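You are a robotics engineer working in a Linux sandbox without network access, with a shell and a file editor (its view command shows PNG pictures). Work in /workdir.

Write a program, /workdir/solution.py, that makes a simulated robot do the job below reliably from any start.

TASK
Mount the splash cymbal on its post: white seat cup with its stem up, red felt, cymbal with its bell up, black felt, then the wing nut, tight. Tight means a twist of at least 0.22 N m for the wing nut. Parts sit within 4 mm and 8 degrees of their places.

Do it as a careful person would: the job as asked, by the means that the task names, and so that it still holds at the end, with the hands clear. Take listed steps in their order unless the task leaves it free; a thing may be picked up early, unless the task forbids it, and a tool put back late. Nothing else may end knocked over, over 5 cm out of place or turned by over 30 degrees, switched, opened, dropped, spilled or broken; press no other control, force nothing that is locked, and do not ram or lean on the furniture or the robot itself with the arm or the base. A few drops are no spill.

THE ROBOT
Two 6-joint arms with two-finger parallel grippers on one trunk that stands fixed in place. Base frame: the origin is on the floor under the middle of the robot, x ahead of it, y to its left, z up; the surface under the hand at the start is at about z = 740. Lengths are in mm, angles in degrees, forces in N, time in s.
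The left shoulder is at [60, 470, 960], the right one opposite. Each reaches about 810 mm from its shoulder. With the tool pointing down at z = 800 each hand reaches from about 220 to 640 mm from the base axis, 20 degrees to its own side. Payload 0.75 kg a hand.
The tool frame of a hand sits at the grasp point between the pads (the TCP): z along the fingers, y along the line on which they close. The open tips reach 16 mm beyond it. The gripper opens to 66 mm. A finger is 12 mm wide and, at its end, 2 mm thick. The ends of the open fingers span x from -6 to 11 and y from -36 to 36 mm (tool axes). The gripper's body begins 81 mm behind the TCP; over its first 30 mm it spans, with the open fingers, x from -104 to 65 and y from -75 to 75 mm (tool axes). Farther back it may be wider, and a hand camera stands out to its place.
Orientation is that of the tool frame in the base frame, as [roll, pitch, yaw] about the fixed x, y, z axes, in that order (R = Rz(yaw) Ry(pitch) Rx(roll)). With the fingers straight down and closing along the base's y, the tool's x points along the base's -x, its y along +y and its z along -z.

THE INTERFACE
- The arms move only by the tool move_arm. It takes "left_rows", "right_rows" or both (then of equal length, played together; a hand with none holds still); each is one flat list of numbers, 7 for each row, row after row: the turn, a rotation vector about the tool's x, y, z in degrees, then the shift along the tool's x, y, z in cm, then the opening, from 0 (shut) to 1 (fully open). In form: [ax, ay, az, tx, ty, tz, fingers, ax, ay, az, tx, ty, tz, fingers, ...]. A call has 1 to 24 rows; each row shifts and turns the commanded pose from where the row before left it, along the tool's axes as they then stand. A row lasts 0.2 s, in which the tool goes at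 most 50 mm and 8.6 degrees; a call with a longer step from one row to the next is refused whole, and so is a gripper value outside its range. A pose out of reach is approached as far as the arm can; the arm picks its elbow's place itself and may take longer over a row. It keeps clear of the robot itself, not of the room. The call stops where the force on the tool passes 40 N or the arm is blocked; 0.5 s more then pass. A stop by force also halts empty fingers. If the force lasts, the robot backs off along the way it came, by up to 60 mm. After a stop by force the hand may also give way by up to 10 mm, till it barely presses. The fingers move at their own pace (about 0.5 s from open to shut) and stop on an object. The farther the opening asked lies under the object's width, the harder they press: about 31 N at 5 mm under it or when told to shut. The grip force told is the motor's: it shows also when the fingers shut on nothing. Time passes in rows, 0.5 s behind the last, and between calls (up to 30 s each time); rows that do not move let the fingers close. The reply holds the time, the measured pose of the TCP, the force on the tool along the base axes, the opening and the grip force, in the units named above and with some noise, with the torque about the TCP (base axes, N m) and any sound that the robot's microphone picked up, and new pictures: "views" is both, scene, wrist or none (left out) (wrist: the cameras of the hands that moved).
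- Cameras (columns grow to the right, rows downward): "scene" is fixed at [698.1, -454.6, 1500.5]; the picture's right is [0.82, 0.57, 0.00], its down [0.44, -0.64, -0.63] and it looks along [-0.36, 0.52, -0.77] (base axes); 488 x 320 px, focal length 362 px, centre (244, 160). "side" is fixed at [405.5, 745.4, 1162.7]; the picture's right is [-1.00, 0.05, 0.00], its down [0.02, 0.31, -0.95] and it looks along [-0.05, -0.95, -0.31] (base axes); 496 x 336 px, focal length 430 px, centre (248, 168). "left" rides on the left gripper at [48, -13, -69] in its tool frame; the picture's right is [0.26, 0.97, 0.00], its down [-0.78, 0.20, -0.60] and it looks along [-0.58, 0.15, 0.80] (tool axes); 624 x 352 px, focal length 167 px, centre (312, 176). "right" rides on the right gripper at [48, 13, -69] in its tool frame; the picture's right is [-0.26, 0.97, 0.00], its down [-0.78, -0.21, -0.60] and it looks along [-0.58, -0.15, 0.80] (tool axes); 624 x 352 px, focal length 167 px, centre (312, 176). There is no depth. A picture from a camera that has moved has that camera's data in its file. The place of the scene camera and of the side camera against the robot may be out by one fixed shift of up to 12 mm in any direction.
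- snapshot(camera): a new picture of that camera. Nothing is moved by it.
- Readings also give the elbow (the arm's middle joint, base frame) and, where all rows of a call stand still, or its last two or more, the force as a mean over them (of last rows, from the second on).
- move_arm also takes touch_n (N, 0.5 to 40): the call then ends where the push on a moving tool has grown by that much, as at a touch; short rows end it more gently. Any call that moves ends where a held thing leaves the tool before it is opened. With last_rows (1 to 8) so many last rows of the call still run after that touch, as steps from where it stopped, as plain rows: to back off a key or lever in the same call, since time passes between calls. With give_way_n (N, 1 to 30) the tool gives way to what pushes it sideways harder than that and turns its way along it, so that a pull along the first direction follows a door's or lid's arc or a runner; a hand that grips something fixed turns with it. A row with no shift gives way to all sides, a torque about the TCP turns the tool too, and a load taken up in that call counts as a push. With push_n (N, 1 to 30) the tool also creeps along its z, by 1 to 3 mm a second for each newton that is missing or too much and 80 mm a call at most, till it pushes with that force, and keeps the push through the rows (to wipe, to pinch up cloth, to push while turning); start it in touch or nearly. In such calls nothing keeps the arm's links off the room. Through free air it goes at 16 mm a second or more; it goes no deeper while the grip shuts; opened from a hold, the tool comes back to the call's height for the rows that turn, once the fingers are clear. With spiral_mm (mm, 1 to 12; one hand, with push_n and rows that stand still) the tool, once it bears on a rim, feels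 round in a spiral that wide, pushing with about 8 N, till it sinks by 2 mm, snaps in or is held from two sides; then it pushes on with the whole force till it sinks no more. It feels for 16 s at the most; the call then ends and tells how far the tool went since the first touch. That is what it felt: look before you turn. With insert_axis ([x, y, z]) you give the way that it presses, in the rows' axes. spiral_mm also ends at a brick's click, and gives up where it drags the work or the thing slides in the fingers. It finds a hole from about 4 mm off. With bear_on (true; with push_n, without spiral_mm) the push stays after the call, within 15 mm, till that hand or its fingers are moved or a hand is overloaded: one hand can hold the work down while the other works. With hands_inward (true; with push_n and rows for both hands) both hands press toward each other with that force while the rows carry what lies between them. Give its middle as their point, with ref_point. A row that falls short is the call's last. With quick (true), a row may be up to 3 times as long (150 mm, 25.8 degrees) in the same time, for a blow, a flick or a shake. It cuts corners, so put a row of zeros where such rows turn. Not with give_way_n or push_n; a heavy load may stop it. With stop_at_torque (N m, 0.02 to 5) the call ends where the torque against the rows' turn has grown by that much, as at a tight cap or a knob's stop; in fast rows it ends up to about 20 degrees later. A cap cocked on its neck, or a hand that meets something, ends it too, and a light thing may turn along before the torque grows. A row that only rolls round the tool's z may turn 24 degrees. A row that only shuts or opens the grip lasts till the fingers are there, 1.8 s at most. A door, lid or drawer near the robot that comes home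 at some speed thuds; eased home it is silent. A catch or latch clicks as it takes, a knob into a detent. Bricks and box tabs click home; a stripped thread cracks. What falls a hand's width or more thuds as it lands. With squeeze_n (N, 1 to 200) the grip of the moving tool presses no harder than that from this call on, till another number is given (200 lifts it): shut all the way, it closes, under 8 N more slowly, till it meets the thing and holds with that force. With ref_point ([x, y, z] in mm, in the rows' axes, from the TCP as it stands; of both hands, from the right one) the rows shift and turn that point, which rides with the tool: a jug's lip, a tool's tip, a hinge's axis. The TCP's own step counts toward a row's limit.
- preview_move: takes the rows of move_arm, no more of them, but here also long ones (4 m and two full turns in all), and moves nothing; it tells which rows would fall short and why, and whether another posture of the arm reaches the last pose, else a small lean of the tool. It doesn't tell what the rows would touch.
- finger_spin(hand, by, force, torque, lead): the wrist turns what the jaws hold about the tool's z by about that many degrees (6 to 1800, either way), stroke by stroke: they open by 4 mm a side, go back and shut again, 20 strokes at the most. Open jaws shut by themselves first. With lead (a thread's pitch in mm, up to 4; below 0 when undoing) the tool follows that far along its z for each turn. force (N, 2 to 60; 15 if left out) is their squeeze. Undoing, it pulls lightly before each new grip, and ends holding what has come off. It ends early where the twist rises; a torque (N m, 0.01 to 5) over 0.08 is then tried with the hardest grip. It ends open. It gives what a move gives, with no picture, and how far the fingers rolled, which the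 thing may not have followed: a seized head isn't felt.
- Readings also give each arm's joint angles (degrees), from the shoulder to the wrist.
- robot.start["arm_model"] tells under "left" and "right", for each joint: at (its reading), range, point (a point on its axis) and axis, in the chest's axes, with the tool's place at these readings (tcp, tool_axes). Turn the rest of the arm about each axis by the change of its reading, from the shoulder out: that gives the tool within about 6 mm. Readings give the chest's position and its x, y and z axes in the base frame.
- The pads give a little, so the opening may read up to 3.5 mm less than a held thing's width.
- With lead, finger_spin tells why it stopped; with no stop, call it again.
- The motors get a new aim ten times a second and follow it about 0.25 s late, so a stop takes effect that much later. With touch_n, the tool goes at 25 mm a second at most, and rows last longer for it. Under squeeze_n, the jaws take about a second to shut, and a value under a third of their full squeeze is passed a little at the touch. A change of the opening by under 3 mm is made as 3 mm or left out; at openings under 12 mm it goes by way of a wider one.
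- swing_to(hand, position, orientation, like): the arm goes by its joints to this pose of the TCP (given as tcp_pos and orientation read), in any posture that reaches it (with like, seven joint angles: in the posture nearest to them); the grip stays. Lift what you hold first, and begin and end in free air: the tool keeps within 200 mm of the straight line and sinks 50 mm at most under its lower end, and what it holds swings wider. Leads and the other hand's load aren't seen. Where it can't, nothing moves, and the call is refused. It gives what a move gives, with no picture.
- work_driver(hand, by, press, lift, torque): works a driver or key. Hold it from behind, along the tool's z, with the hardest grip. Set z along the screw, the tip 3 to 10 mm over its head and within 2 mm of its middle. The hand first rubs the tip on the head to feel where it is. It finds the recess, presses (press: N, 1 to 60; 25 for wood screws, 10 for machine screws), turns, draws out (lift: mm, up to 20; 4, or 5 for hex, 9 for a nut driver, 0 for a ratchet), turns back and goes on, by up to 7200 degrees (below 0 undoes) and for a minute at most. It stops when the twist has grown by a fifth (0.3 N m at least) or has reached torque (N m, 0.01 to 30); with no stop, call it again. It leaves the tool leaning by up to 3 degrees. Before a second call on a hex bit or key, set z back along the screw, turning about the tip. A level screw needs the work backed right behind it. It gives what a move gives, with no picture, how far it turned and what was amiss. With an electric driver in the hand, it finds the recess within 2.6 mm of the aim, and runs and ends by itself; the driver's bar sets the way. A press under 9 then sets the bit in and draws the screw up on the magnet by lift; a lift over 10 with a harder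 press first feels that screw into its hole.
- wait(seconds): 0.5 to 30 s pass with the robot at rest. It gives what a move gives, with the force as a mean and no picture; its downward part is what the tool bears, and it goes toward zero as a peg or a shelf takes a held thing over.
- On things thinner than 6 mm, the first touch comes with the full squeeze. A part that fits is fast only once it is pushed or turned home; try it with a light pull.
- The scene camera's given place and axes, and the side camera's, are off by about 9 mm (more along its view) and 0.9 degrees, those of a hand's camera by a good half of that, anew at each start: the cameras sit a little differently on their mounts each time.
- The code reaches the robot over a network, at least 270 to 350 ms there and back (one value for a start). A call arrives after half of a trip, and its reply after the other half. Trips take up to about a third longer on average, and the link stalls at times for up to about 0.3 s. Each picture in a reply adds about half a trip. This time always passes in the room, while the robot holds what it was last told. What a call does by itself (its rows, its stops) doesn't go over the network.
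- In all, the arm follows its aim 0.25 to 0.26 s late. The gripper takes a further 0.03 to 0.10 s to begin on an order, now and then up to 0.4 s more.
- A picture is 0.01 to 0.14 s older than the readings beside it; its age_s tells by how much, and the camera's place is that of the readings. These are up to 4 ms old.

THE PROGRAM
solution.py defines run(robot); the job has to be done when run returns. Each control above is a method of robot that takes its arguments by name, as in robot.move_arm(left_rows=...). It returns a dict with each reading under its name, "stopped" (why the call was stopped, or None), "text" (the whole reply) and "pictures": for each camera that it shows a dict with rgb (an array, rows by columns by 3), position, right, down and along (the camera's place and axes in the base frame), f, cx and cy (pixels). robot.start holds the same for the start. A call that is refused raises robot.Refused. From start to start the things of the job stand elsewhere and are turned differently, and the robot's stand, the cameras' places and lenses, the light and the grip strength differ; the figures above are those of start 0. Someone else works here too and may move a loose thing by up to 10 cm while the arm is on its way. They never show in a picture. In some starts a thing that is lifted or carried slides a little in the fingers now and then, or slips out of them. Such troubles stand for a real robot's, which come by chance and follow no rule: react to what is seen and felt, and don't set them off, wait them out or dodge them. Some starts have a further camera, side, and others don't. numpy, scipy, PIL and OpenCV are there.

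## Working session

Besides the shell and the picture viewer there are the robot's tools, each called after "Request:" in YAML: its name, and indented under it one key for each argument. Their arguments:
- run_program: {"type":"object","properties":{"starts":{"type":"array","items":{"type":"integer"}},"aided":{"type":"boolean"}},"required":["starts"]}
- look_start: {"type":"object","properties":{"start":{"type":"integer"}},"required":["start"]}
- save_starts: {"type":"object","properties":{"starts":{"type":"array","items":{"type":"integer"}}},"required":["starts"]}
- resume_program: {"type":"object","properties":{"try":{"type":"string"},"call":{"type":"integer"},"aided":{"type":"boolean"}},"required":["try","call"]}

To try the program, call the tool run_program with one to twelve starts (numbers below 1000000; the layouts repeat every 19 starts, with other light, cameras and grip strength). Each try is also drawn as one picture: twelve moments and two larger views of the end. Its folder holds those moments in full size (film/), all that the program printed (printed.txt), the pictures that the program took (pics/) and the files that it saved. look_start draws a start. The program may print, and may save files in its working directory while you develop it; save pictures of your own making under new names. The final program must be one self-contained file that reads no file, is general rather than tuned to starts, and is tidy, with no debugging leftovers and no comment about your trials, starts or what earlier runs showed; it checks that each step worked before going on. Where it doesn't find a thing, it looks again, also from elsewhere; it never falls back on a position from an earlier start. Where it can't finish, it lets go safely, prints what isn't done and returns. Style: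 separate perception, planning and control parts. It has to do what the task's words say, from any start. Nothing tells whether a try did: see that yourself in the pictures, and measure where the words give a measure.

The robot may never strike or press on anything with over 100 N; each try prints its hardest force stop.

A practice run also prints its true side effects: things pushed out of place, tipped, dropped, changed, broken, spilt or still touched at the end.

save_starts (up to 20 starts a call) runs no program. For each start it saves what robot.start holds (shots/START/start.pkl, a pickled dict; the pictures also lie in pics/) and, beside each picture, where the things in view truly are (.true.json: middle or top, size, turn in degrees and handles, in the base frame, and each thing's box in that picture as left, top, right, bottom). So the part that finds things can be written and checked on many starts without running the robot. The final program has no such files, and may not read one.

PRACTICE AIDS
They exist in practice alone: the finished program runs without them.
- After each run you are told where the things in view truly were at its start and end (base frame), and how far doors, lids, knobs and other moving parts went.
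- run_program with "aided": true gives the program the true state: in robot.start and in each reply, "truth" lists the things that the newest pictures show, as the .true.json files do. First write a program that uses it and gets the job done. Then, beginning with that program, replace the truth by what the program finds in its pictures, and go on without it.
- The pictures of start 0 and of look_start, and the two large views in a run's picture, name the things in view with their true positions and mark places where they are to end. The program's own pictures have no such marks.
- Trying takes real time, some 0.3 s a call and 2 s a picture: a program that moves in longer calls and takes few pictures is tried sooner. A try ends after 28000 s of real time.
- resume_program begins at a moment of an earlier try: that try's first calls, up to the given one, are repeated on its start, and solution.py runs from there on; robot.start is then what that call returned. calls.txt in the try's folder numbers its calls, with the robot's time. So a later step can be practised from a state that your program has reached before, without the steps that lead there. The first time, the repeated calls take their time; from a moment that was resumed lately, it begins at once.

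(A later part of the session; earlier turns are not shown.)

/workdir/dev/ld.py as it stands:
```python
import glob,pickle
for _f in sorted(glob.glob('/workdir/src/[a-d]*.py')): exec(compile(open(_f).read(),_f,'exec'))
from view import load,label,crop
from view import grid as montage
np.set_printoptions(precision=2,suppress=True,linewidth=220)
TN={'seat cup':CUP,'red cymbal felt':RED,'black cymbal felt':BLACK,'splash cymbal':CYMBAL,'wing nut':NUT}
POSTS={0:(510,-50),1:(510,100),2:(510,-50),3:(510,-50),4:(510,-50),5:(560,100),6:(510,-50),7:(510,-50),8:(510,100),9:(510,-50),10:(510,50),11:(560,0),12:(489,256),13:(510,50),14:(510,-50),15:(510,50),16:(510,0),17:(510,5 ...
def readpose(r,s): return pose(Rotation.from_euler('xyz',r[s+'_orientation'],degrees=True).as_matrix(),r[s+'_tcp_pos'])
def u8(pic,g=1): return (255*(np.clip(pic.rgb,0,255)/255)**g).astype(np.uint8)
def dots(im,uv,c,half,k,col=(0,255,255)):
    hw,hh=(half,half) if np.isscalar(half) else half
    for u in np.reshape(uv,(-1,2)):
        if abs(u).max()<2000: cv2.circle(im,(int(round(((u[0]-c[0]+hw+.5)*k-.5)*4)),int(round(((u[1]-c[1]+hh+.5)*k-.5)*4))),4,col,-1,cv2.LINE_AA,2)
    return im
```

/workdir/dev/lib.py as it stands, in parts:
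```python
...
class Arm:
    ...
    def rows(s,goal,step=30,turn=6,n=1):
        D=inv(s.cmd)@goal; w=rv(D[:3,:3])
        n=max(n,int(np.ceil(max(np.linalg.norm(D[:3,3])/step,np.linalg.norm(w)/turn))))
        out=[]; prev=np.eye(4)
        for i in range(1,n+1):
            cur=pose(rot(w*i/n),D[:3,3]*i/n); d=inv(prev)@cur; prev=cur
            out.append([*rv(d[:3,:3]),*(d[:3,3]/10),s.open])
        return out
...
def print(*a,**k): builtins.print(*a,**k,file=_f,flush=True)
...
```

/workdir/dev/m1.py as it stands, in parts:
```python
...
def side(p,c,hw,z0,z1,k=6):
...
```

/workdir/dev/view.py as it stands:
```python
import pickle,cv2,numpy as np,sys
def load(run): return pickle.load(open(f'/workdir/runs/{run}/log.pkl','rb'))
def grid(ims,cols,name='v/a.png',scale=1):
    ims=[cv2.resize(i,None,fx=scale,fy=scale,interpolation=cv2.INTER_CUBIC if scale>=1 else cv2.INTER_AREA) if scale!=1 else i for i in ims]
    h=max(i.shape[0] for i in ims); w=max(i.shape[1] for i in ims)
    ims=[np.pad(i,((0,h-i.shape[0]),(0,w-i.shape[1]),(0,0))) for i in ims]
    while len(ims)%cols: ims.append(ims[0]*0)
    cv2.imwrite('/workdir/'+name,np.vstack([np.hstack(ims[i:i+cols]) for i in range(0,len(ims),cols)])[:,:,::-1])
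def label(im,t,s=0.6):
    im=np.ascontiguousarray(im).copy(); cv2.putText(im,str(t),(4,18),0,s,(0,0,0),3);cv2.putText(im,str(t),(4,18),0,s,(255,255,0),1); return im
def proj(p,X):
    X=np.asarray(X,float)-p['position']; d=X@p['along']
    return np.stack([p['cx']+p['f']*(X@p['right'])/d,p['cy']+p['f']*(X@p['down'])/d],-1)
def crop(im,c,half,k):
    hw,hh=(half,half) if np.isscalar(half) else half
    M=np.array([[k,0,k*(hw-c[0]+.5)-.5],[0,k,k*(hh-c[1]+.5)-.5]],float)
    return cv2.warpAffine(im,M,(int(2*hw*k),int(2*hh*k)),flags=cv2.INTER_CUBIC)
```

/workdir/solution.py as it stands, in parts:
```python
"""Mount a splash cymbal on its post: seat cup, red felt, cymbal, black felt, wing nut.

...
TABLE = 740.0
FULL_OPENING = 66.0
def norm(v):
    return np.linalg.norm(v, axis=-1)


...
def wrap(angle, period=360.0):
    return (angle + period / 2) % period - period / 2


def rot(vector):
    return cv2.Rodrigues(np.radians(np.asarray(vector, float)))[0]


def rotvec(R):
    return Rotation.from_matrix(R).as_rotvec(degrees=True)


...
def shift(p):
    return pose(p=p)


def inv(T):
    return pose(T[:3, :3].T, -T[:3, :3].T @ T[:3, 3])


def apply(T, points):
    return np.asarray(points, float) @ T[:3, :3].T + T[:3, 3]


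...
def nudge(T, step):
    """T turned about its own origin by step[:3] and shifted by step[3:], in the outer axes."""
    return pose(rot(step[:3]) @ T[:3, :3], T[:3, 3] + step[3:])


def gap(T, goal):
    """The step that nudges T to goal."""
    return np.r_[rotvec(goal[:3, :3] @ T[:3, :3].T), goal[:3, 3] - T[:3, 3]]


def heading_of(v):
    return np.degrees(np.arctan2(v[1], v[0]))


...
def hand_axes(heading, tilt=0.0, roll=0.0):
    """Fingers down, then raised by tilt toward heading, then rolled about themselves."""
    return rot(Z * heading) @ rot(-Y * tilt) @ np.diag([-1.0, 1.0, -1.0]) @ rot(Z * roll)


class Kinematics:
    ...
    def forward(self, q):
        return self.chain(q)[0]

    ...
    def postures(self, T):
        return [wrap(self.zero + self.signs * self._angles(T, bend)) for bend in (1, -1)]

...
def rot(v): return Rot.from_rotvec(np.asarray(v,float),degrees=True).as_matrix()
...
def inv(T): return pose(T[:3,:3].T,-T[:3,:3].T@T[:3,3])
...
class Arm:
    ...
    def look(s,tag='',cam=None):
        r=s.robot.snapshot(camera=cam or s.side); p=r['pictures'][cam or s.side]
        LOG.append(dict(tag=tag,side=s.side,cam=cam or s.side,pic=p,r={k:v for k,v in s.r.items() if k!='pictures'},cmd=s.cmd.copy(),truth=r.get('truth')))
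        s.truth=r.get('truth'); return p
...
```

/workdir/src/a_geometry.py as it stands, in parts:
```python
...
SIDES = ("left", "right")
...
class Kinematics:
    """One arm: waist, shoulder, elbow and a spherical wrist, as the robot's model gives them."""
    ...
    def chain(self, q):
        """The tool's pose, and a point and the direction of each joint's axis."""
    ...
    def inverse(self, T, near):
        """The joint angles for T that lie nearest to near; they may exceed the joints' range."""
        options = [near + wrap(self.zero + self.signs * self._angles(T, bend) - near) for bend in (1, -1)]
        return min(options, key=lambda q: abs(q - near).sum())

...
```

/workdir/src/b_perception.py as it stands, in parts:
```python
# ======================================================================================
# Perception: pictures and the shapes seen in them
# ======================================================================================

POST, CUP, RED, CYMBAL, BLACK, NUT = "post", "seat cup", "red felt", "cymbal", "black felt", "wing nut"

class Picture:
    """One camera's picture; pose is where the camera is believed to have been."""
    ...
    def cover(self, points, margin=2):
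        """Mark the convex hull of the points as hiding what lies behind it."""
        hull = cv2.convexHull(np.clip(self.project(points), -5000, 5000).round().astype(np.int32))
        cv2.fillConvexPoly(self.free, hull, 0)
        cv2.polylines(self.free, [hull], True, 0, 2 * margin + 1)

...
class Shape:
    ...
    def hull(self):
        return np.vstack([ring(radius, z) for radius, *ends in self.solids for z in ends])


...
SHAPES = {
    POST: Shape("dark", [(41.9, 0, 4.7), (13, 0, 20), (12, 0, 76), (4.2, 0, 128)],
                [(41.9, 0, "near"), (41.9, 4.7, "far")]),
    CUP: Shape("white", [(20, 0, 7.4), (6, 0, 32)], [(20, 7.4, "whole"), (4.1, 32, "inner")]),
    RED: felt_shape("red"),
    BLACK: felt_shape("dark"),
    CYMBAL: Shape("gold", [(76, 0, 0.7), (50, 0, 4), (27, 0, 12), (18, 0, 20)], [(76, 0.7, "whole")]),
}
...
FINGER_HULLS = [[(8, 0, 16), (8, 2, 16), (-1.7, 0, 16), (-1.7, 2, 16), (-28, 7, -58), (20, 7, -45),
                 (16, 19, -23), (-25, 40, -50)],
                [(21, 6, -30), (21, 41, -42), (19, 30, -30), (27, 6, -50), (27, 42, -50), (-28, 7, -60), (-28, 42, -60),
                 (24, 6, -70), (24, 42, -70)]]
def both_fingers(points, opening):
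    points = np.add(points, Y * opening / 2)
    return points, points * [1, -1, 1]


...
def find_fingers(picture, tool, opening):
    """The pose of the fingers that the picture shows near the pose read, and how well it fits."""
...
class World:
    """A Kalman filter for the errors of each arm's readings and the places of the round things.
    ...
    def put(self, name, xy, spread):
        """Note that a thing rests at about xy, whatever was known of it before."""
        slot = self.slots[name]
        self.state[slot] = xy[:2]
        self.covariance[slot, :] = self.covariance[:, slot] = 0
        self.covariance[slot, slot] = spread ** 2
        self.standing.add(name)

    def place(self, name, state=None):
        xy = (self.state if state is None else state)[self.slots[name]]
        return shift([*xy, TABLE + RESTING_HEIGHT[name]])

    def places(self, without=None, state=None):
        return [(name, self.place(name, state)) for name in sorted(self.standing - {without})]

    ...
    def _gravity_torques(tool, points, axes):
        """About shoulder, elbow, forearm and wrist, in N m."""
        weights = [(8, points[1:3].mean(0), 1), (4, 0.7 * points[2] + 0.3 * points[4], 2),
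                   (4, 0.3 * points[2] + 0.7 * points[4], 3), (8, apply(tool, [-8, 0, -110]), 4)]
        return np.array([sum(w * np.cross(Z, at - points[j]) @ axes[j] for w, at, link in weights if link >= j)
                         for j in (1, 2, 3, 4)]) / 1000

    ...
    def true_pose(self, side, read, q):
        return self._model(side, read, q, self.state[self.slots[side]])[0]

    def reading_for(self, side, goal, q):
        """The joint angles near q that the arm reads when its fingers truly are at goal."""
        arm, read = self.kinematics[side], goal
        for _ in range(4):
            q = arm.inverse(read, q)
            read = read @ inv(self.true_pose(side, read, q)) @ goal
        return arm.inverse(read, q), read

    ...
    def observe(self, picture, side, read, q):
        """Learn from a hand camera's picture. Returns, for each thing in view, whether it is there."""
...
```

View /workdir/v/a.png

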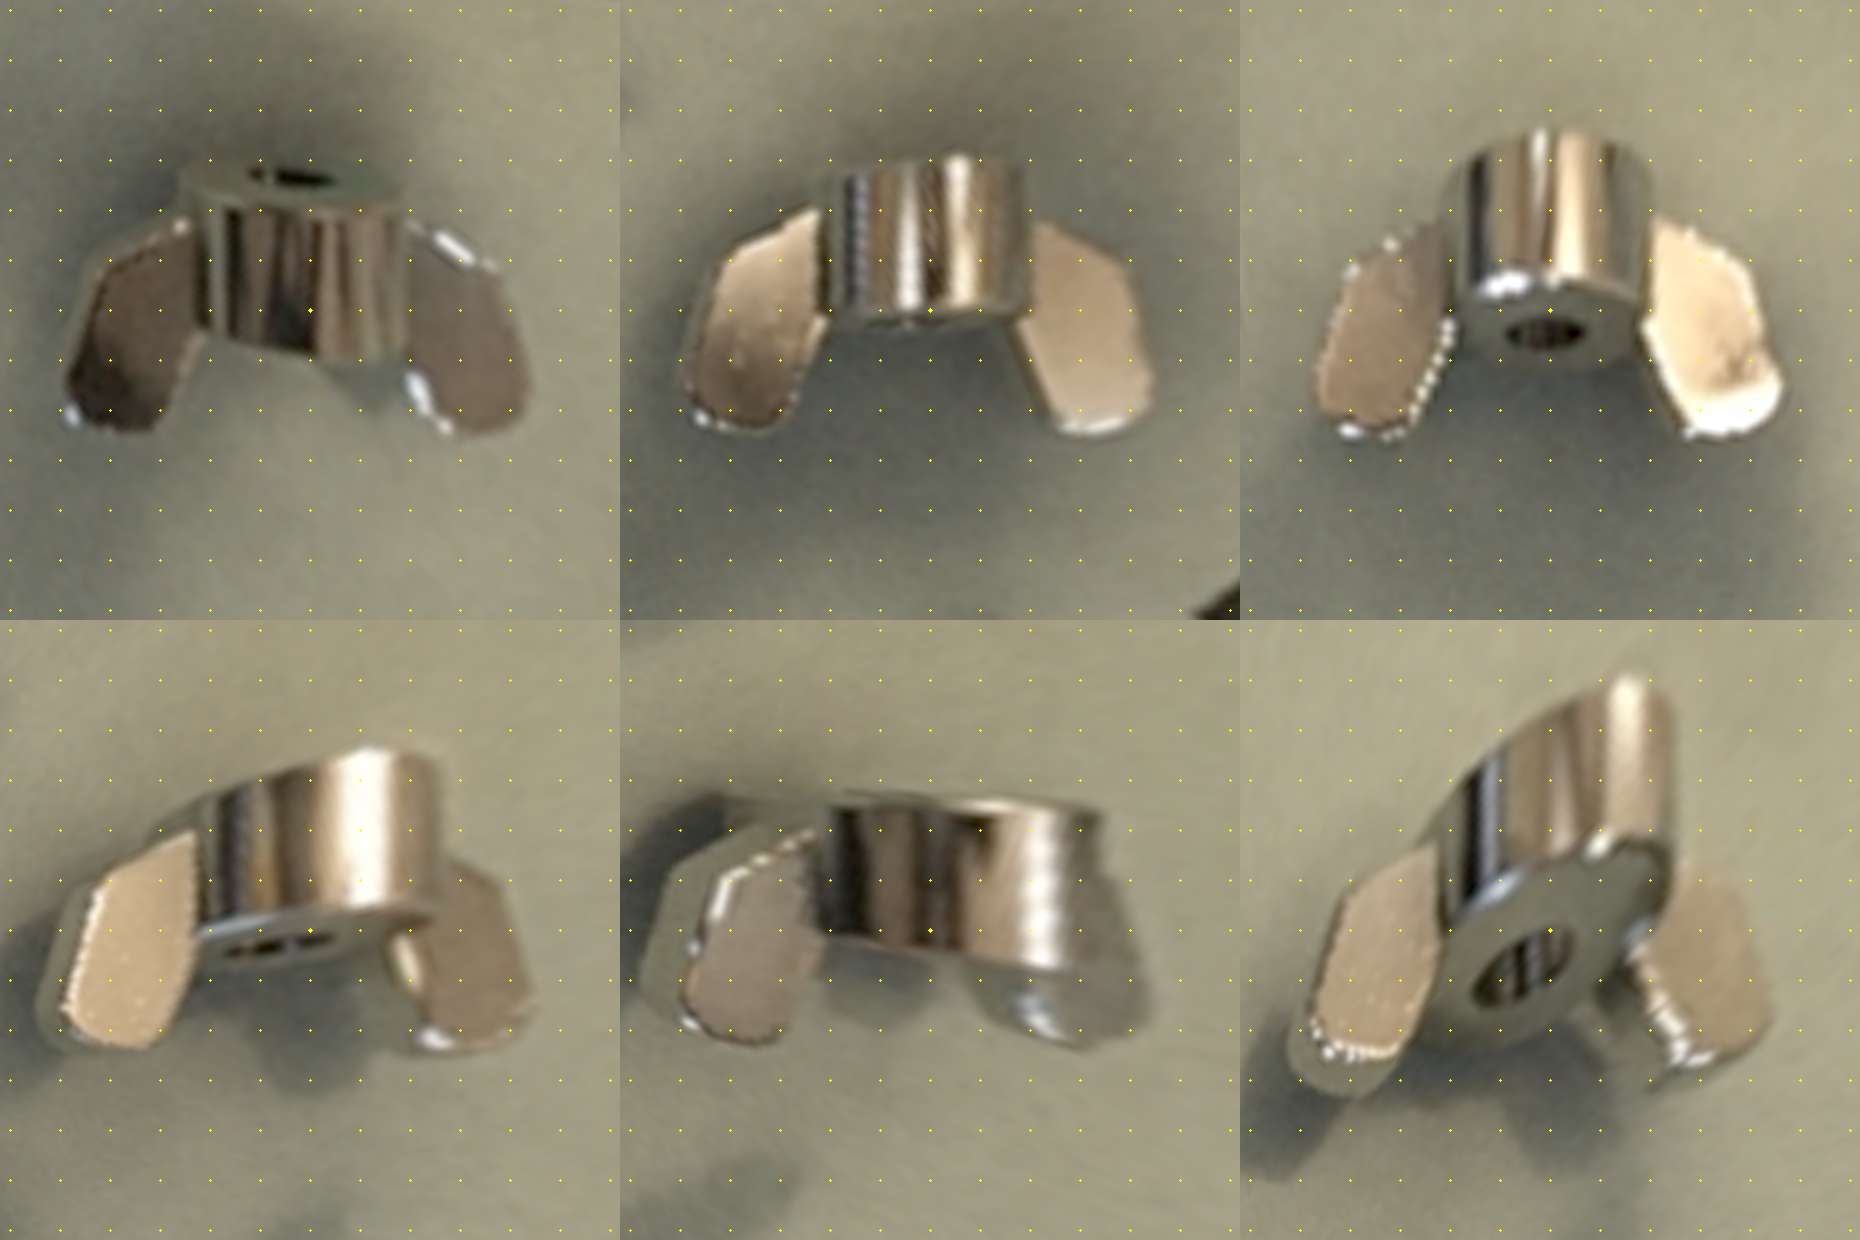

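```bash
cd /workdir; cat dev/fr.py; cat > dev/fr2.py <<'E'
from ld import *
for run in ('003_start0','003_start6','003_start10','004_start10'):
    D=load(run); S=D['start']
    for s in SIDES:
        K=Kinematics(S['arm_model'][s],np.array([0,0,960.])); rows=[]; prev=None
        for e in D['log']:
            if e['side']!=s: continue
            q=np.array(e['r'][s+'_joint angles'])[K.JOINTS]; qc=K.inverse(e['cmd'],q)
            T,p,a=K.chain(q); tq=np.r_[0,World._gravity_torques(T,p,a),0]
            if prev is not None: rows.append((q-qc,tq,np.sign(q-prev)))
            prev=q
        d,t,g=map(np.array,zip(*rows)); o=''
        if run.startswith('004'): print(run,s,d.mean(0),d.std(0)); continue
        for j in range(6):
            A=np.c_[t[:,j],g[:,j]]; c=np.linalg.lstsq(A,d[:,j],rcond=None)[0]; o+=f" | {c[0]:.2f} {c[1]:.2f} r{np.std(d[:,j]-A@c):.2f}"
        print(run,s[0],o)
E
cd dev; python fr2.py; cd ..; python - <<'E'
import pickle
S=pickle.load(open('shots/0/start.pkl','rb'))
print(S['arm_model']['left']); print(S['text'])
E
```

```text
exec(open('/workdir/src/a_geometry.py').read())
from view import load
from fit import meas
np.set_printoptions(precision=2,suppress=True,linewidth=220)
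for run in ('003_start0','003_start6'):
  D=load(run)
  for side in SIDES:
    K=Kinematics(D['start']['arm_model'][side],np.array([0,0,960.])); print(run,side,K.zero,K.signs,K.upper,K.fore,K.wrist_in_tool)
    prev=None; rows=[]
    for e in D['log']:
        if e['side']!=side: continue
        q=np.array(e['r'][side+'_joint angles'])[K.JOINTS]; qc=K.inverse(e['cmd'],q)
        F=np.r_[np.array(e['r'][side+'_ft_torque']),np.array(e['r'].get(side+'_mean force',[0,0,0]))]
        Jm=K.jacobian(q); Jm[3:]*=180/np.pi/1000; tau=-Jm.T@F
        if prev is not None:
            rows.append(np.r_[qc-q,np.sign(qc-prev),tau])
            if side=='right' and run[-1]=='0' and len(rows)<12: print(qc-q,np.round(qc-prev),tau)
        prev=qc
    A=np.array(rows)
    print(' lag',np.array([np.polyfit(A[:,6+j],A[:,j],1) for j in range(6)]).T.ravel(),' tau/deg',np.array([np.polyfit(A[:,j],A[:,12+j],1)[0] for j in range(6)]))
003_start0 l  | 0.00 -0.08 r0.13 | 0.05 -0.90 r0.66 | -0.00 -0.35 r0.55 | 1.55 -0.06 r0.31 | 0.92 -0.06 r0.42 | 0.00 -0.30 r0.28
003_start0 r  | 0.00 -0.15 r0.14 | 0.07 -1.09 r0.29 | 0.01 -0.44 r0.40 | 1.33 -0.04 r0.34 | 0.53 -0.25 r0.31 | 0.00 -0.22 r0.32
003_start6 l  | 0.00 -0.05 r0.11 | 0.04 -0.96 r0.70 | -0.04 -0.39 r0.56 | 1.75 -0.12 r0.26 | 0.88 -0.06 r0.40 | 0.00 -0.29 r0.30
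003_start6 r  | 0.00 -0.13 r0.15 | 0.08 -0.97 r0.39 | -0.02 -0.19 r0.30 | 0.47 -0.03 r0.24 | 0.47 -0.11 r0.29 | 0.00 -0.20 r0.20
003_start10 l  | 0.00 -0.11 r0.12 | 0.08 -0.83 r0.65 | -0.11 -0.18 r0.48 | 1.27 -0.09 r0.22 | 1.32 0.07 r0.32 | 0.00 -0.27 r0.20
003_start10 r  | 0.00 -0.04 r0.10 | 0.03 -0.96 r0.27 | 0.05 -0.33 r0.40 | 0.04 -0.09 r0.29 | 0.49 -0.29 r0.28 | 0.00 -0.17 r0.30
004_start10 left [ 0.13 -0.56 -0.39 -0.22  0.56  0.59] [0.11 0.28 0.22 1.43 0.19 1.35]
004_start10 right [-0.02 -0.48 -0.34 -0.02  0.45  0.03] [0.1  0.54 0.25 1.06 0.26 1.07]
{'at': [60.69, 18.97, 0.0, 63.24, 0.01, 98.52, 60.55], 'range': [[-175.0, 175.0], [-104.0, 70.0], [0.0, 0.0], [2.0, 178.0], [-175.0, 175.0], [-105.0, 126.0], [-175.0, 175.0]], 'point': [[60.0, 470.0, -48.0], [60.0, 470.0, 0.0], [60.0, 470.0, 0.0], [135.3, 335.8, 264.3], [232.3, 163.1, 291.4], [280.8, 76.7, 305.0], [280.1, 77.8, 200.3]], 'axis': [[0.0, 0.0, -1.0], [0.872, 0.4895, 0.0], [0.0, 0.0, 0.0], [0.872, 0.4895, 0.0], [-0.485, 0.864, -0.1355], [0.872, 0.4895, -0.0003], [0.0065, -0.011, 0.9999]], 'slides': [False, False, False, False, False, False, False], 'tcp': [279.6, 78.9, 105.3], 'tool_axes': [[-1.0, 0.0016, 0.0057], [0.0017, 0.9999, 0.011], [-0.0057, 0.011, -0.9999]]}
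t: 0.0
left_tcp_pos: [279.7, 78.6, 1065.5]
left_orientation: [179.4, -0.3, 179.9]
left_contact_force: [0.1, -0.6, 0.2]
left_ft_torque: [0.01, 0.02, -0.02]
left_opening: 65.9
left_grip_force: 0.0
left_joint angles: [60.7, 19.0, 0.0, 63.2, 0.0, 98.5, 60.6]
left_elbow: [135.0, 336.1, 1223.9]
right_tcp_pos: [302.7, -185.2, 1114.2]
right_orientation: [-179.5, -0.3, -180.0]
right_contact_force: [0.1, 0.4, 0.6]
right_ft_torque: [-0.01, -0.01, 0.01]
right_opening: 65.9
right_grip_force: 0.1
right_joint angles: [49.6, 4.4, 0.0, 74.3, 0.0, 101.9, 49.6]
right_elbow: [113.1, -407.0, 1255.0]
chest position: [-0.0, -0.1, 960.0]
chest axes: [[1.0, -0.0004, 0.0], [0.0004, 1.0, 0.0], [0.0, 0.0, 1.0]]
```

```bash
cd /workdir; python - <<'E'
import re
s=open('src/b_perception.py').read()
s=s.replace('[(41.9, 0, 4.7), (13, 0, 20), (12, 0, 76), (4.2, 0, 128)]','[(41.9, 0, 4.7), (15, 0, 21), (12.5, 0, 70), (4.2, 0, 118)]')
s=s.replace('[(76, 0, 0.7), (50, 0, 4), (27, 0, 12), (18, 0, 20)]','[(76, 0, 0.7), (50, 0, 5), (28, 0, 12), (21, 0, 20)]')
open('src/b_perception.py','w').write(s)
E
cat > src/d_control.py <<'E'


# ======================================================================================
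# Control
# ======================================================================================

class Arm:
    """Moves one arm. Goals are true poses of the fingers; the joints' sag and friction are allowed for."""

    FRICTION = np.array([0.12, 1.0, 0.35, 0.2, 0.2, 0.25])

    def __init__(self, robot, side, world):
        self.robot, self.side, self.world = robot, side, world
        self.kinematics = world.kinematics[side]
        self._note(robot.start)
        self.camera_as_read = inv(self.read) @ Picture(robot.start["pictures"][side]).pose
        self.sag = np.array([0, 1.6, 0.35, 0, 0, 0])
        self.aim = self.q - self.sag
        self.fingers = 1.0

    def _note(self, reply):
        value = lambda key: np.array(reply[f"{self.side}_{key}"], float)
        self.read = pose(Rotation.from_euler("xyz", value("orientation"), degrees=True).as_matrix(), value("tcp_pos"))
        self.q = self.kinematics.inverse(self.read, value("joint angles")[Kinematics.JOINTS])
        self.opening = float(value("opening"))
        self.force, self.torque = value("contact_force"), value("ft_torque")
        self.stopped = reply.get("stopped")
        self.text = reply.get("text", "")

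    @property
    def pose(self):
        return self.world.true_pose(self.side, self.read, self.q)

    def joints_for(self, goal, near=None):
        return self.world.reading_for(self.side, goal, self.q if near is None else near)[0]

    def play(self, aims, **options):
        """Command these joint angles one after another, a row for each."""
        rows, last = [], self.kinematics.forward(self.aim)
        for aim in aims:
            T = self.kinematics.forward(aim)
            step = inv(last) @ T
            count = int(max(norm(step[:3, 3]) / 48, norm(rotvec(step[:3, :3])) / 8.4)) + 1
            parts = [pose(rot(rotvec(step[:3, :3]) * t), step[:3, 3] * t) for t in np.linspace(0, 1, count + 1)]
            rows += [inv(a) @ b for a, b in zip(parts, parts[1:])]
            last = T
        self.aim = aims[-1]
        return self.send([[*rotvec(T[:3, :3]), *T[:3, 3] / 10] for T in rows], **options)

    def send(self, rows, **options):
        for first in range(0, len(rows), 24):
            flat = [float(x) for row in rows[first:first + 24] for x in (*row, self.fingers)]
            self._note(self.robot.move_arm(**{f"{self.side}_rows": flat}, views="none", **options))
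            if self.stopped:
                self.aim = self.q - self.sag
                return False
        return True

    def _learn_sag(self, travel):
        moved = abs(travel) > 2 * self.FRICTION
        self.sag += 0.6 * moved * (self.q - self.aim + self.FRICTION * np.sign(travel) - self.sag)

    def swing(self, q):
        """Go to the joint angles q, straight in the joints."""
        travel = q - self.q
        self.aim = q - self.sag + self.FRICTION * np.tanh(travel / self.FRICTION)
        T = self.kinematics.forward(self.aim)
        self._note(self.robot.swing_to(
            hand=self.side, position=T[:3, 3].tolist(), like=np.insert(self.aim, 2, 0).tolist(),
            orientation=Rotation.from_matrix(T[:3, :3]).as_euler("xyz", degrees=True).tolist()))
        self._learn_sag(travel)

    def line(self, goal, pace=12.0, free=True, **options):
        """Go straight to the goal, by about pace mm a row."""
        start, step = self.pose, gap(self.pose, goal)
        count = int(max(norm(step[3:]), 3 * norm(step[:3])) / pace) + 1
        path = [self.q]
        for t in np.arange(1, count + 1) / count:
            path.append(self.joints_for(nudge(start, step * t), path[-1]))
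        slack, aims = np.clip(self.aim + self.sag - self.q, -self.FRICTION, self.FRICTION), []
        for before, q in zip(path, path[1:]):
            slack = np.clip(slack + 4 * (q - before), -self.FRICTION, self.FRICTION)
            aims.append(q - self.sag + slack)
        arrived = self.play(aims, **options)
        if arrived and free:
            self._learn_sag(np.where(abs(slack) == self.FRICTION, np.sign(slack) * abs(path[-1] - path[0]), 0))
        return arrived

    def settle(self, goal, tolerance=1.5, tries=3):
        for _ in range(tries):
            miss = gap(self.pose, goal)
            if norm(miss[3:]) < tolerance and norm(miss[:3]) < tolerance:
                break
            self.play([self.aim + self.joints_for(goal) - self.q])

    def grip(self, opening, **options):
        self.fingers = float(np.clip(opening / FULL_OPENING, 0, 1))
        self.send([np.zeros(6)], **options)
        return self.opening

    def photograph(self):
        """A picture from the hand, with the fingers masked, and the readings that go with it."""
        picture = Picture(self.robot.snapshot(camera=self.side)["pictures"][self.side])
        self.read = picture.pose @ inv(self.camera_as_read)
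        self.q = self.kinematics.inverse(self.read, self.q)
        return picture
E
cat > dev/harness.py <<'E'


# ---- dev harness
import pickle, builtins, traceback
np.set_printoptions(precision=2,suppress=True,linewidth=220)
_f=open('dev.txt','w')
def dbg(*a,**k): builtins.print(*a,**k,file=_f,flush=True)
TN={'seat cup':CUP,'red cymbal felt':RED,'black cymbal felt':BLACK,'splash cymbal':CYMBAL,'wing nut':NUT}
POSTS={0:(510,-50),1:(510,100),2:(510,-50),3:(510,-50),4:(510,-50),5:(560,100),6:(510,-50),7:(510,-50),8:(510,100),9:(510,-50),10:(510,50),11:(560,0),12:(489,256),13:(510,50),14:(510,-50),15:(510,50),16:(510,0),17:(510,50),18:(510,50)}
import os
START=int(os.getcwd().split('start')[-1]) if 'start' in os.getcwd() else 0
PICS=[]
class Spy:
    def __init__(s,robot): s.r=robot; s.start=robot.start; s.Refused=robot.Refused; s.n=0; s.t=0; s.truth={}; s.calls=[]; s._tr(robot.start)
    def _tr(s,r):
        for t in r.get('truth') or []: s.truth[TN.get(t['name'],t['name'])]=t
    def __getattr__(s,name):
        def f(**k):
            r=getattr(s.r,name)(**k); s.n+=1; s.t=r.get('t',s.t); s._tr(r); s.last=r
            s.calls.append((name,k,{a:b for a,b in r.items() if a!='pictures'}))
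            extra=[l for l in r.get('text','').split('\n') if l and not l.startswith(('left_','right_','t:','chest','picture'))]
            if name not in('snapshot',) and (extra or r.get('stopped')): dbg('   #',s.n,name,r.get('stopped'),extra)
            return r
        return f
    def tr(s,name):
        t=s.truth[name]; return f"{name}: c{t['centre']} yaw {t['yaw']} tilt {t['tilt']} z{t['foot_top_z']}"
def show(a,tag='',goal=None):
    dbg(f"#{a.robot.n} t{a.robot.t:.1f}",tag,a.side[0],'p',a.pose[:3,3],*(('miss',gap(goal,a.pose)) if goal is not None else ()),'F',a.force,'M',a.torque,'op',a.opening,'aim-q',a.aim+a.sag-a.q)
def mask(p,T,opening):
    for h in FINGER_HULLS:
        for f in both_fingers(h,opening): p.cover(apply(T,f))
def look(a,tag='',held=None):
    W=a.world; p=a.photograph(); p.pose=a.pose@W.mount[a.side]; mask(p,a.pose,a.opening)
    if held is not None: p.cover(apply(a.pose@held[1],SHAPES[held[0]].hull()),4)
    T0=a.pose; there=W.observe(p,a.side,a.read,a.q)
    dbg('  look',len(PICS),tag,gap(T0,a.pose),''.join(k[0].upper() if v else k[0] for k,v in there.items()))
    PICS.append(dict(tag=tag,rgb=p.rgb.astype(np.uint8),pose=p.pose,f=p.f,centre=p.centre,tool=a.pose,opening=a.opening,places=dict(W.places()),held=held,truth=dict(a.robot.truth),n=a.robot.n))
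    return p
def snap(robot,cam,tag=''):
    if cam in robot.start['pictures']:
        p=Picture(robot.snapshot(camera=cam)['pictures'][cam]); dbg('  snap',len(PICS),tag)
        PICS.append(dict(tag=tag,rgb=p.rgb.astype(np.uint8),pose=p.pose,f=p.f,centre=p.centre,truth=dict(robot.truth),n=robot.n))
def setup(robot):
    S=robot.start
    K={s:Kinematics(S['arm_model'][s],np.array([0,0,960.])) for s in SIDES}; W=World(K)
    A={s:Arm(robot,s,W) for s in SIDES}
    for s in SIDES:
        p=Picture(S['pictures'][s]); T,sh=find_fingers(p,A[s].read,A[s].opening); W.mount[s]=inv(T)@p.pose; dbg(s,W.mount[s][:3,3],sh)
    for n in SHAPES: W.put(n,np.array(POSTS[START%19] if n==POST else robot.truth[n]['centre'],float),8 if n==POST else 1.0)
    return W,A
def head(a,p): return heading_of(np.asarray(p)-a.kinematics.shoulder)
def goto(a,T):
    q=min([a.q+wrap(q-a.q) if False else q for q in a.kinematics.postures(T)],key=lambda q:abs(q[3]))
    a.swing(a.joints_for(T,q))
def park(a): goto(a,pose(hand_axes(0),[330,380 if a.side=='left' else -380,1080]))
def refresh(robot,W,name):
    W.put(name,np.array(robot.truth[name]['centre'],float),2.0)
def run(robot):
    robot=Spy(robot)
    try: experiment(robot)
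    except Exception: dbg(traceback.format_exc())
    finally: pickle.dump(dict(pics=PICS,calls=robot.calls,start=robot.start),open('log.pkl','wb'))
E
cat > dev/e5.py <<'E'
def experiment(robot):
    W,A=setup(robot); l,r=A['left'],A['right']
    park(r)
    c=W.place(CYMBAL)[:3,3]; h=head(l,c)
    for p,t in (([350,150,1000],10),([400,100,950],10),(c+[0,0,150],0),(c+[0,0,100],10)):
        T=pose(hand_axes(head(l,p),t),p); goto(l,T); show(l,'view',T); look(l)
    c=W.place(CYMBAL)[:3,3]
    R=hand_axes(h,0); tip=np.array([3.2,0,16])
    at=lambda z: pose(R,np.r_[W.place(CYMBAL)[:2,3],TABLE+z]-R@tip)
    l.line(at(80)); show(l,'above',at(80)); l.settle(at(80)); show(l,'settled',at(80)); look(l)
    l.line(at(62),pace=5); show(l,'down',at(62)); look(l)
    l.line(at(54),pace=3,free=False); show(l,'down',at(54)); look(l)
    W.standing.discard(CYMBAL)
    l.grip(0); show(l,'grip'); look(l); dbg(robot.tr(CYMBAL))
    for z in (65,80,100):
        l.line(at(z),pace=3); show(l,'lift',at(z)); look(l); dbg(robot.tr(CYMBAL))
    for i in range(3):
        l._note(robot.wait(seconds=5)); show(l,'wait'); look(l); dbg(robot.tr(CYMBAL))
    snap(robot,'side')
    l.line(at(54),pace=3); show(l,'back',at(54)); look(l); dbg(robot.tr(CYMBAL))
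    l.grip(66); l.line(at(120)); look(l); dbg(robot.tr(CYMBAL))
    # stiffness on the table
    l.grip(0); p=np.array([330,50,800.]); R=hand_axes(head(l,p),0)
    l.line(pose(R,p+[0,0,80])); l.line(pose(R,p)); show(l,'pre',pose(R,p)); look(l)
    for i in range(14):
        l.play([l.kinematics.inverse(shift([0,0,-6])@l.kinematics.forward(l.aim),l.aim)]); show(l,'press')
    for i in range(14):
        l.play([l.kinematics.inverse(shift([0,0,6])@l.kinematics.forward(l.aim),l.aim)]); show(l,'unpress')
    l.line(pose(R,p+[0,0,-20])); show(l,'pre')
    l.line(pose(R,p+[0,0,-100]),pace=4,touch_n=3); show(l,'touch')
    l.send([np.zeros(6)]*3); show(l,'after')
    l.send([np.zeros(6)]*10,push_n=8); show(l,'push')
    l.send([np.zeros(6)]*3); show(l,'after')
    l.send([[0,0,0,0,0,-1]]*3); show(l,'up30')
    l.line(pose(R,p+[0,0,50])); show(l,'up',pose(R,p+[0,0,50]))
E
cat > mk.sh <<'E'
#!/bin/bash
# usage: mk.sh experiment-file
cd /workdir; cat src/[a-d]*.py dev/harness.py "$@" > solution.py; python -m py_compile solution.py && rm -rf __pycache__
E
chmod +x mk.sh; ./mk.sh dev/e5.py
```

```text
(no output)
```

Request:
run_program:
  starts: [10]
  aided: true

```text
start 10: the program ran to its end; ended at 109 s after 74 calls; force stops 2, the hardest at 43 N; side effects: none; picture: runs/009_start10/film.png
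truly, at the start (base frame, mm): seat cup middle [475.0, -29.0, 756.0], turned -168.0 degrees; red cymbal felt middle [437.0, -123.0, 746.0], turned 44.0 degrees; splash cymbal middle [386.0, 237.0, 794.0], turned -105.0 degrees; black cymbal felt middle [518.0, -148.0, 746.0], turned -63.0 degrees; wing nut middle [357.0, -26.0, 750.0], turned 26.0 degrees; cymbal rest middle [386.0, 237.0, 775.0], turned -105.0 degrees; brass base plate middle [450.0, -365.0, 761.0], turned -90.0 degrees; pickup cover middle [555.0, -365.0, 748.0], turned -93.0 degrees
truly, at the end (base frame, mm): seat cup middle [475.0, -29.0, 756.0], turned -168.0 degrees; red cymbal felt middle [437.0, -123.0, 746.0], turned 44.0 degrees; splash cymbal middle [388.0, 238.0, 794.0], turned -117.0 degrees; black cymbal felt middle [518.0, -148.0, 746.0], turned -63.0 degrees; wing nut middle [357.0, -26.0, 750.0], turned 26.0 degrees; cymbal rest middle [386.0, 239.0, 775.0], turned -108.0 degrees; brass base plate middle [450.0, -365.0, 761.0], turned -90.0 degrees; plate rest middle [450.0, -365.0, 747.0], turned -90.0 degrees; white spacer middle [430.0, -505.0, 747.0], turned -90.0 degrees; pickup cover middle [555.0, -365.0, 748.0], turned -93.0 degrees; amplifier leaflet middle [696.0, 270.0, 873.0], turned 90.0 degrees
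```

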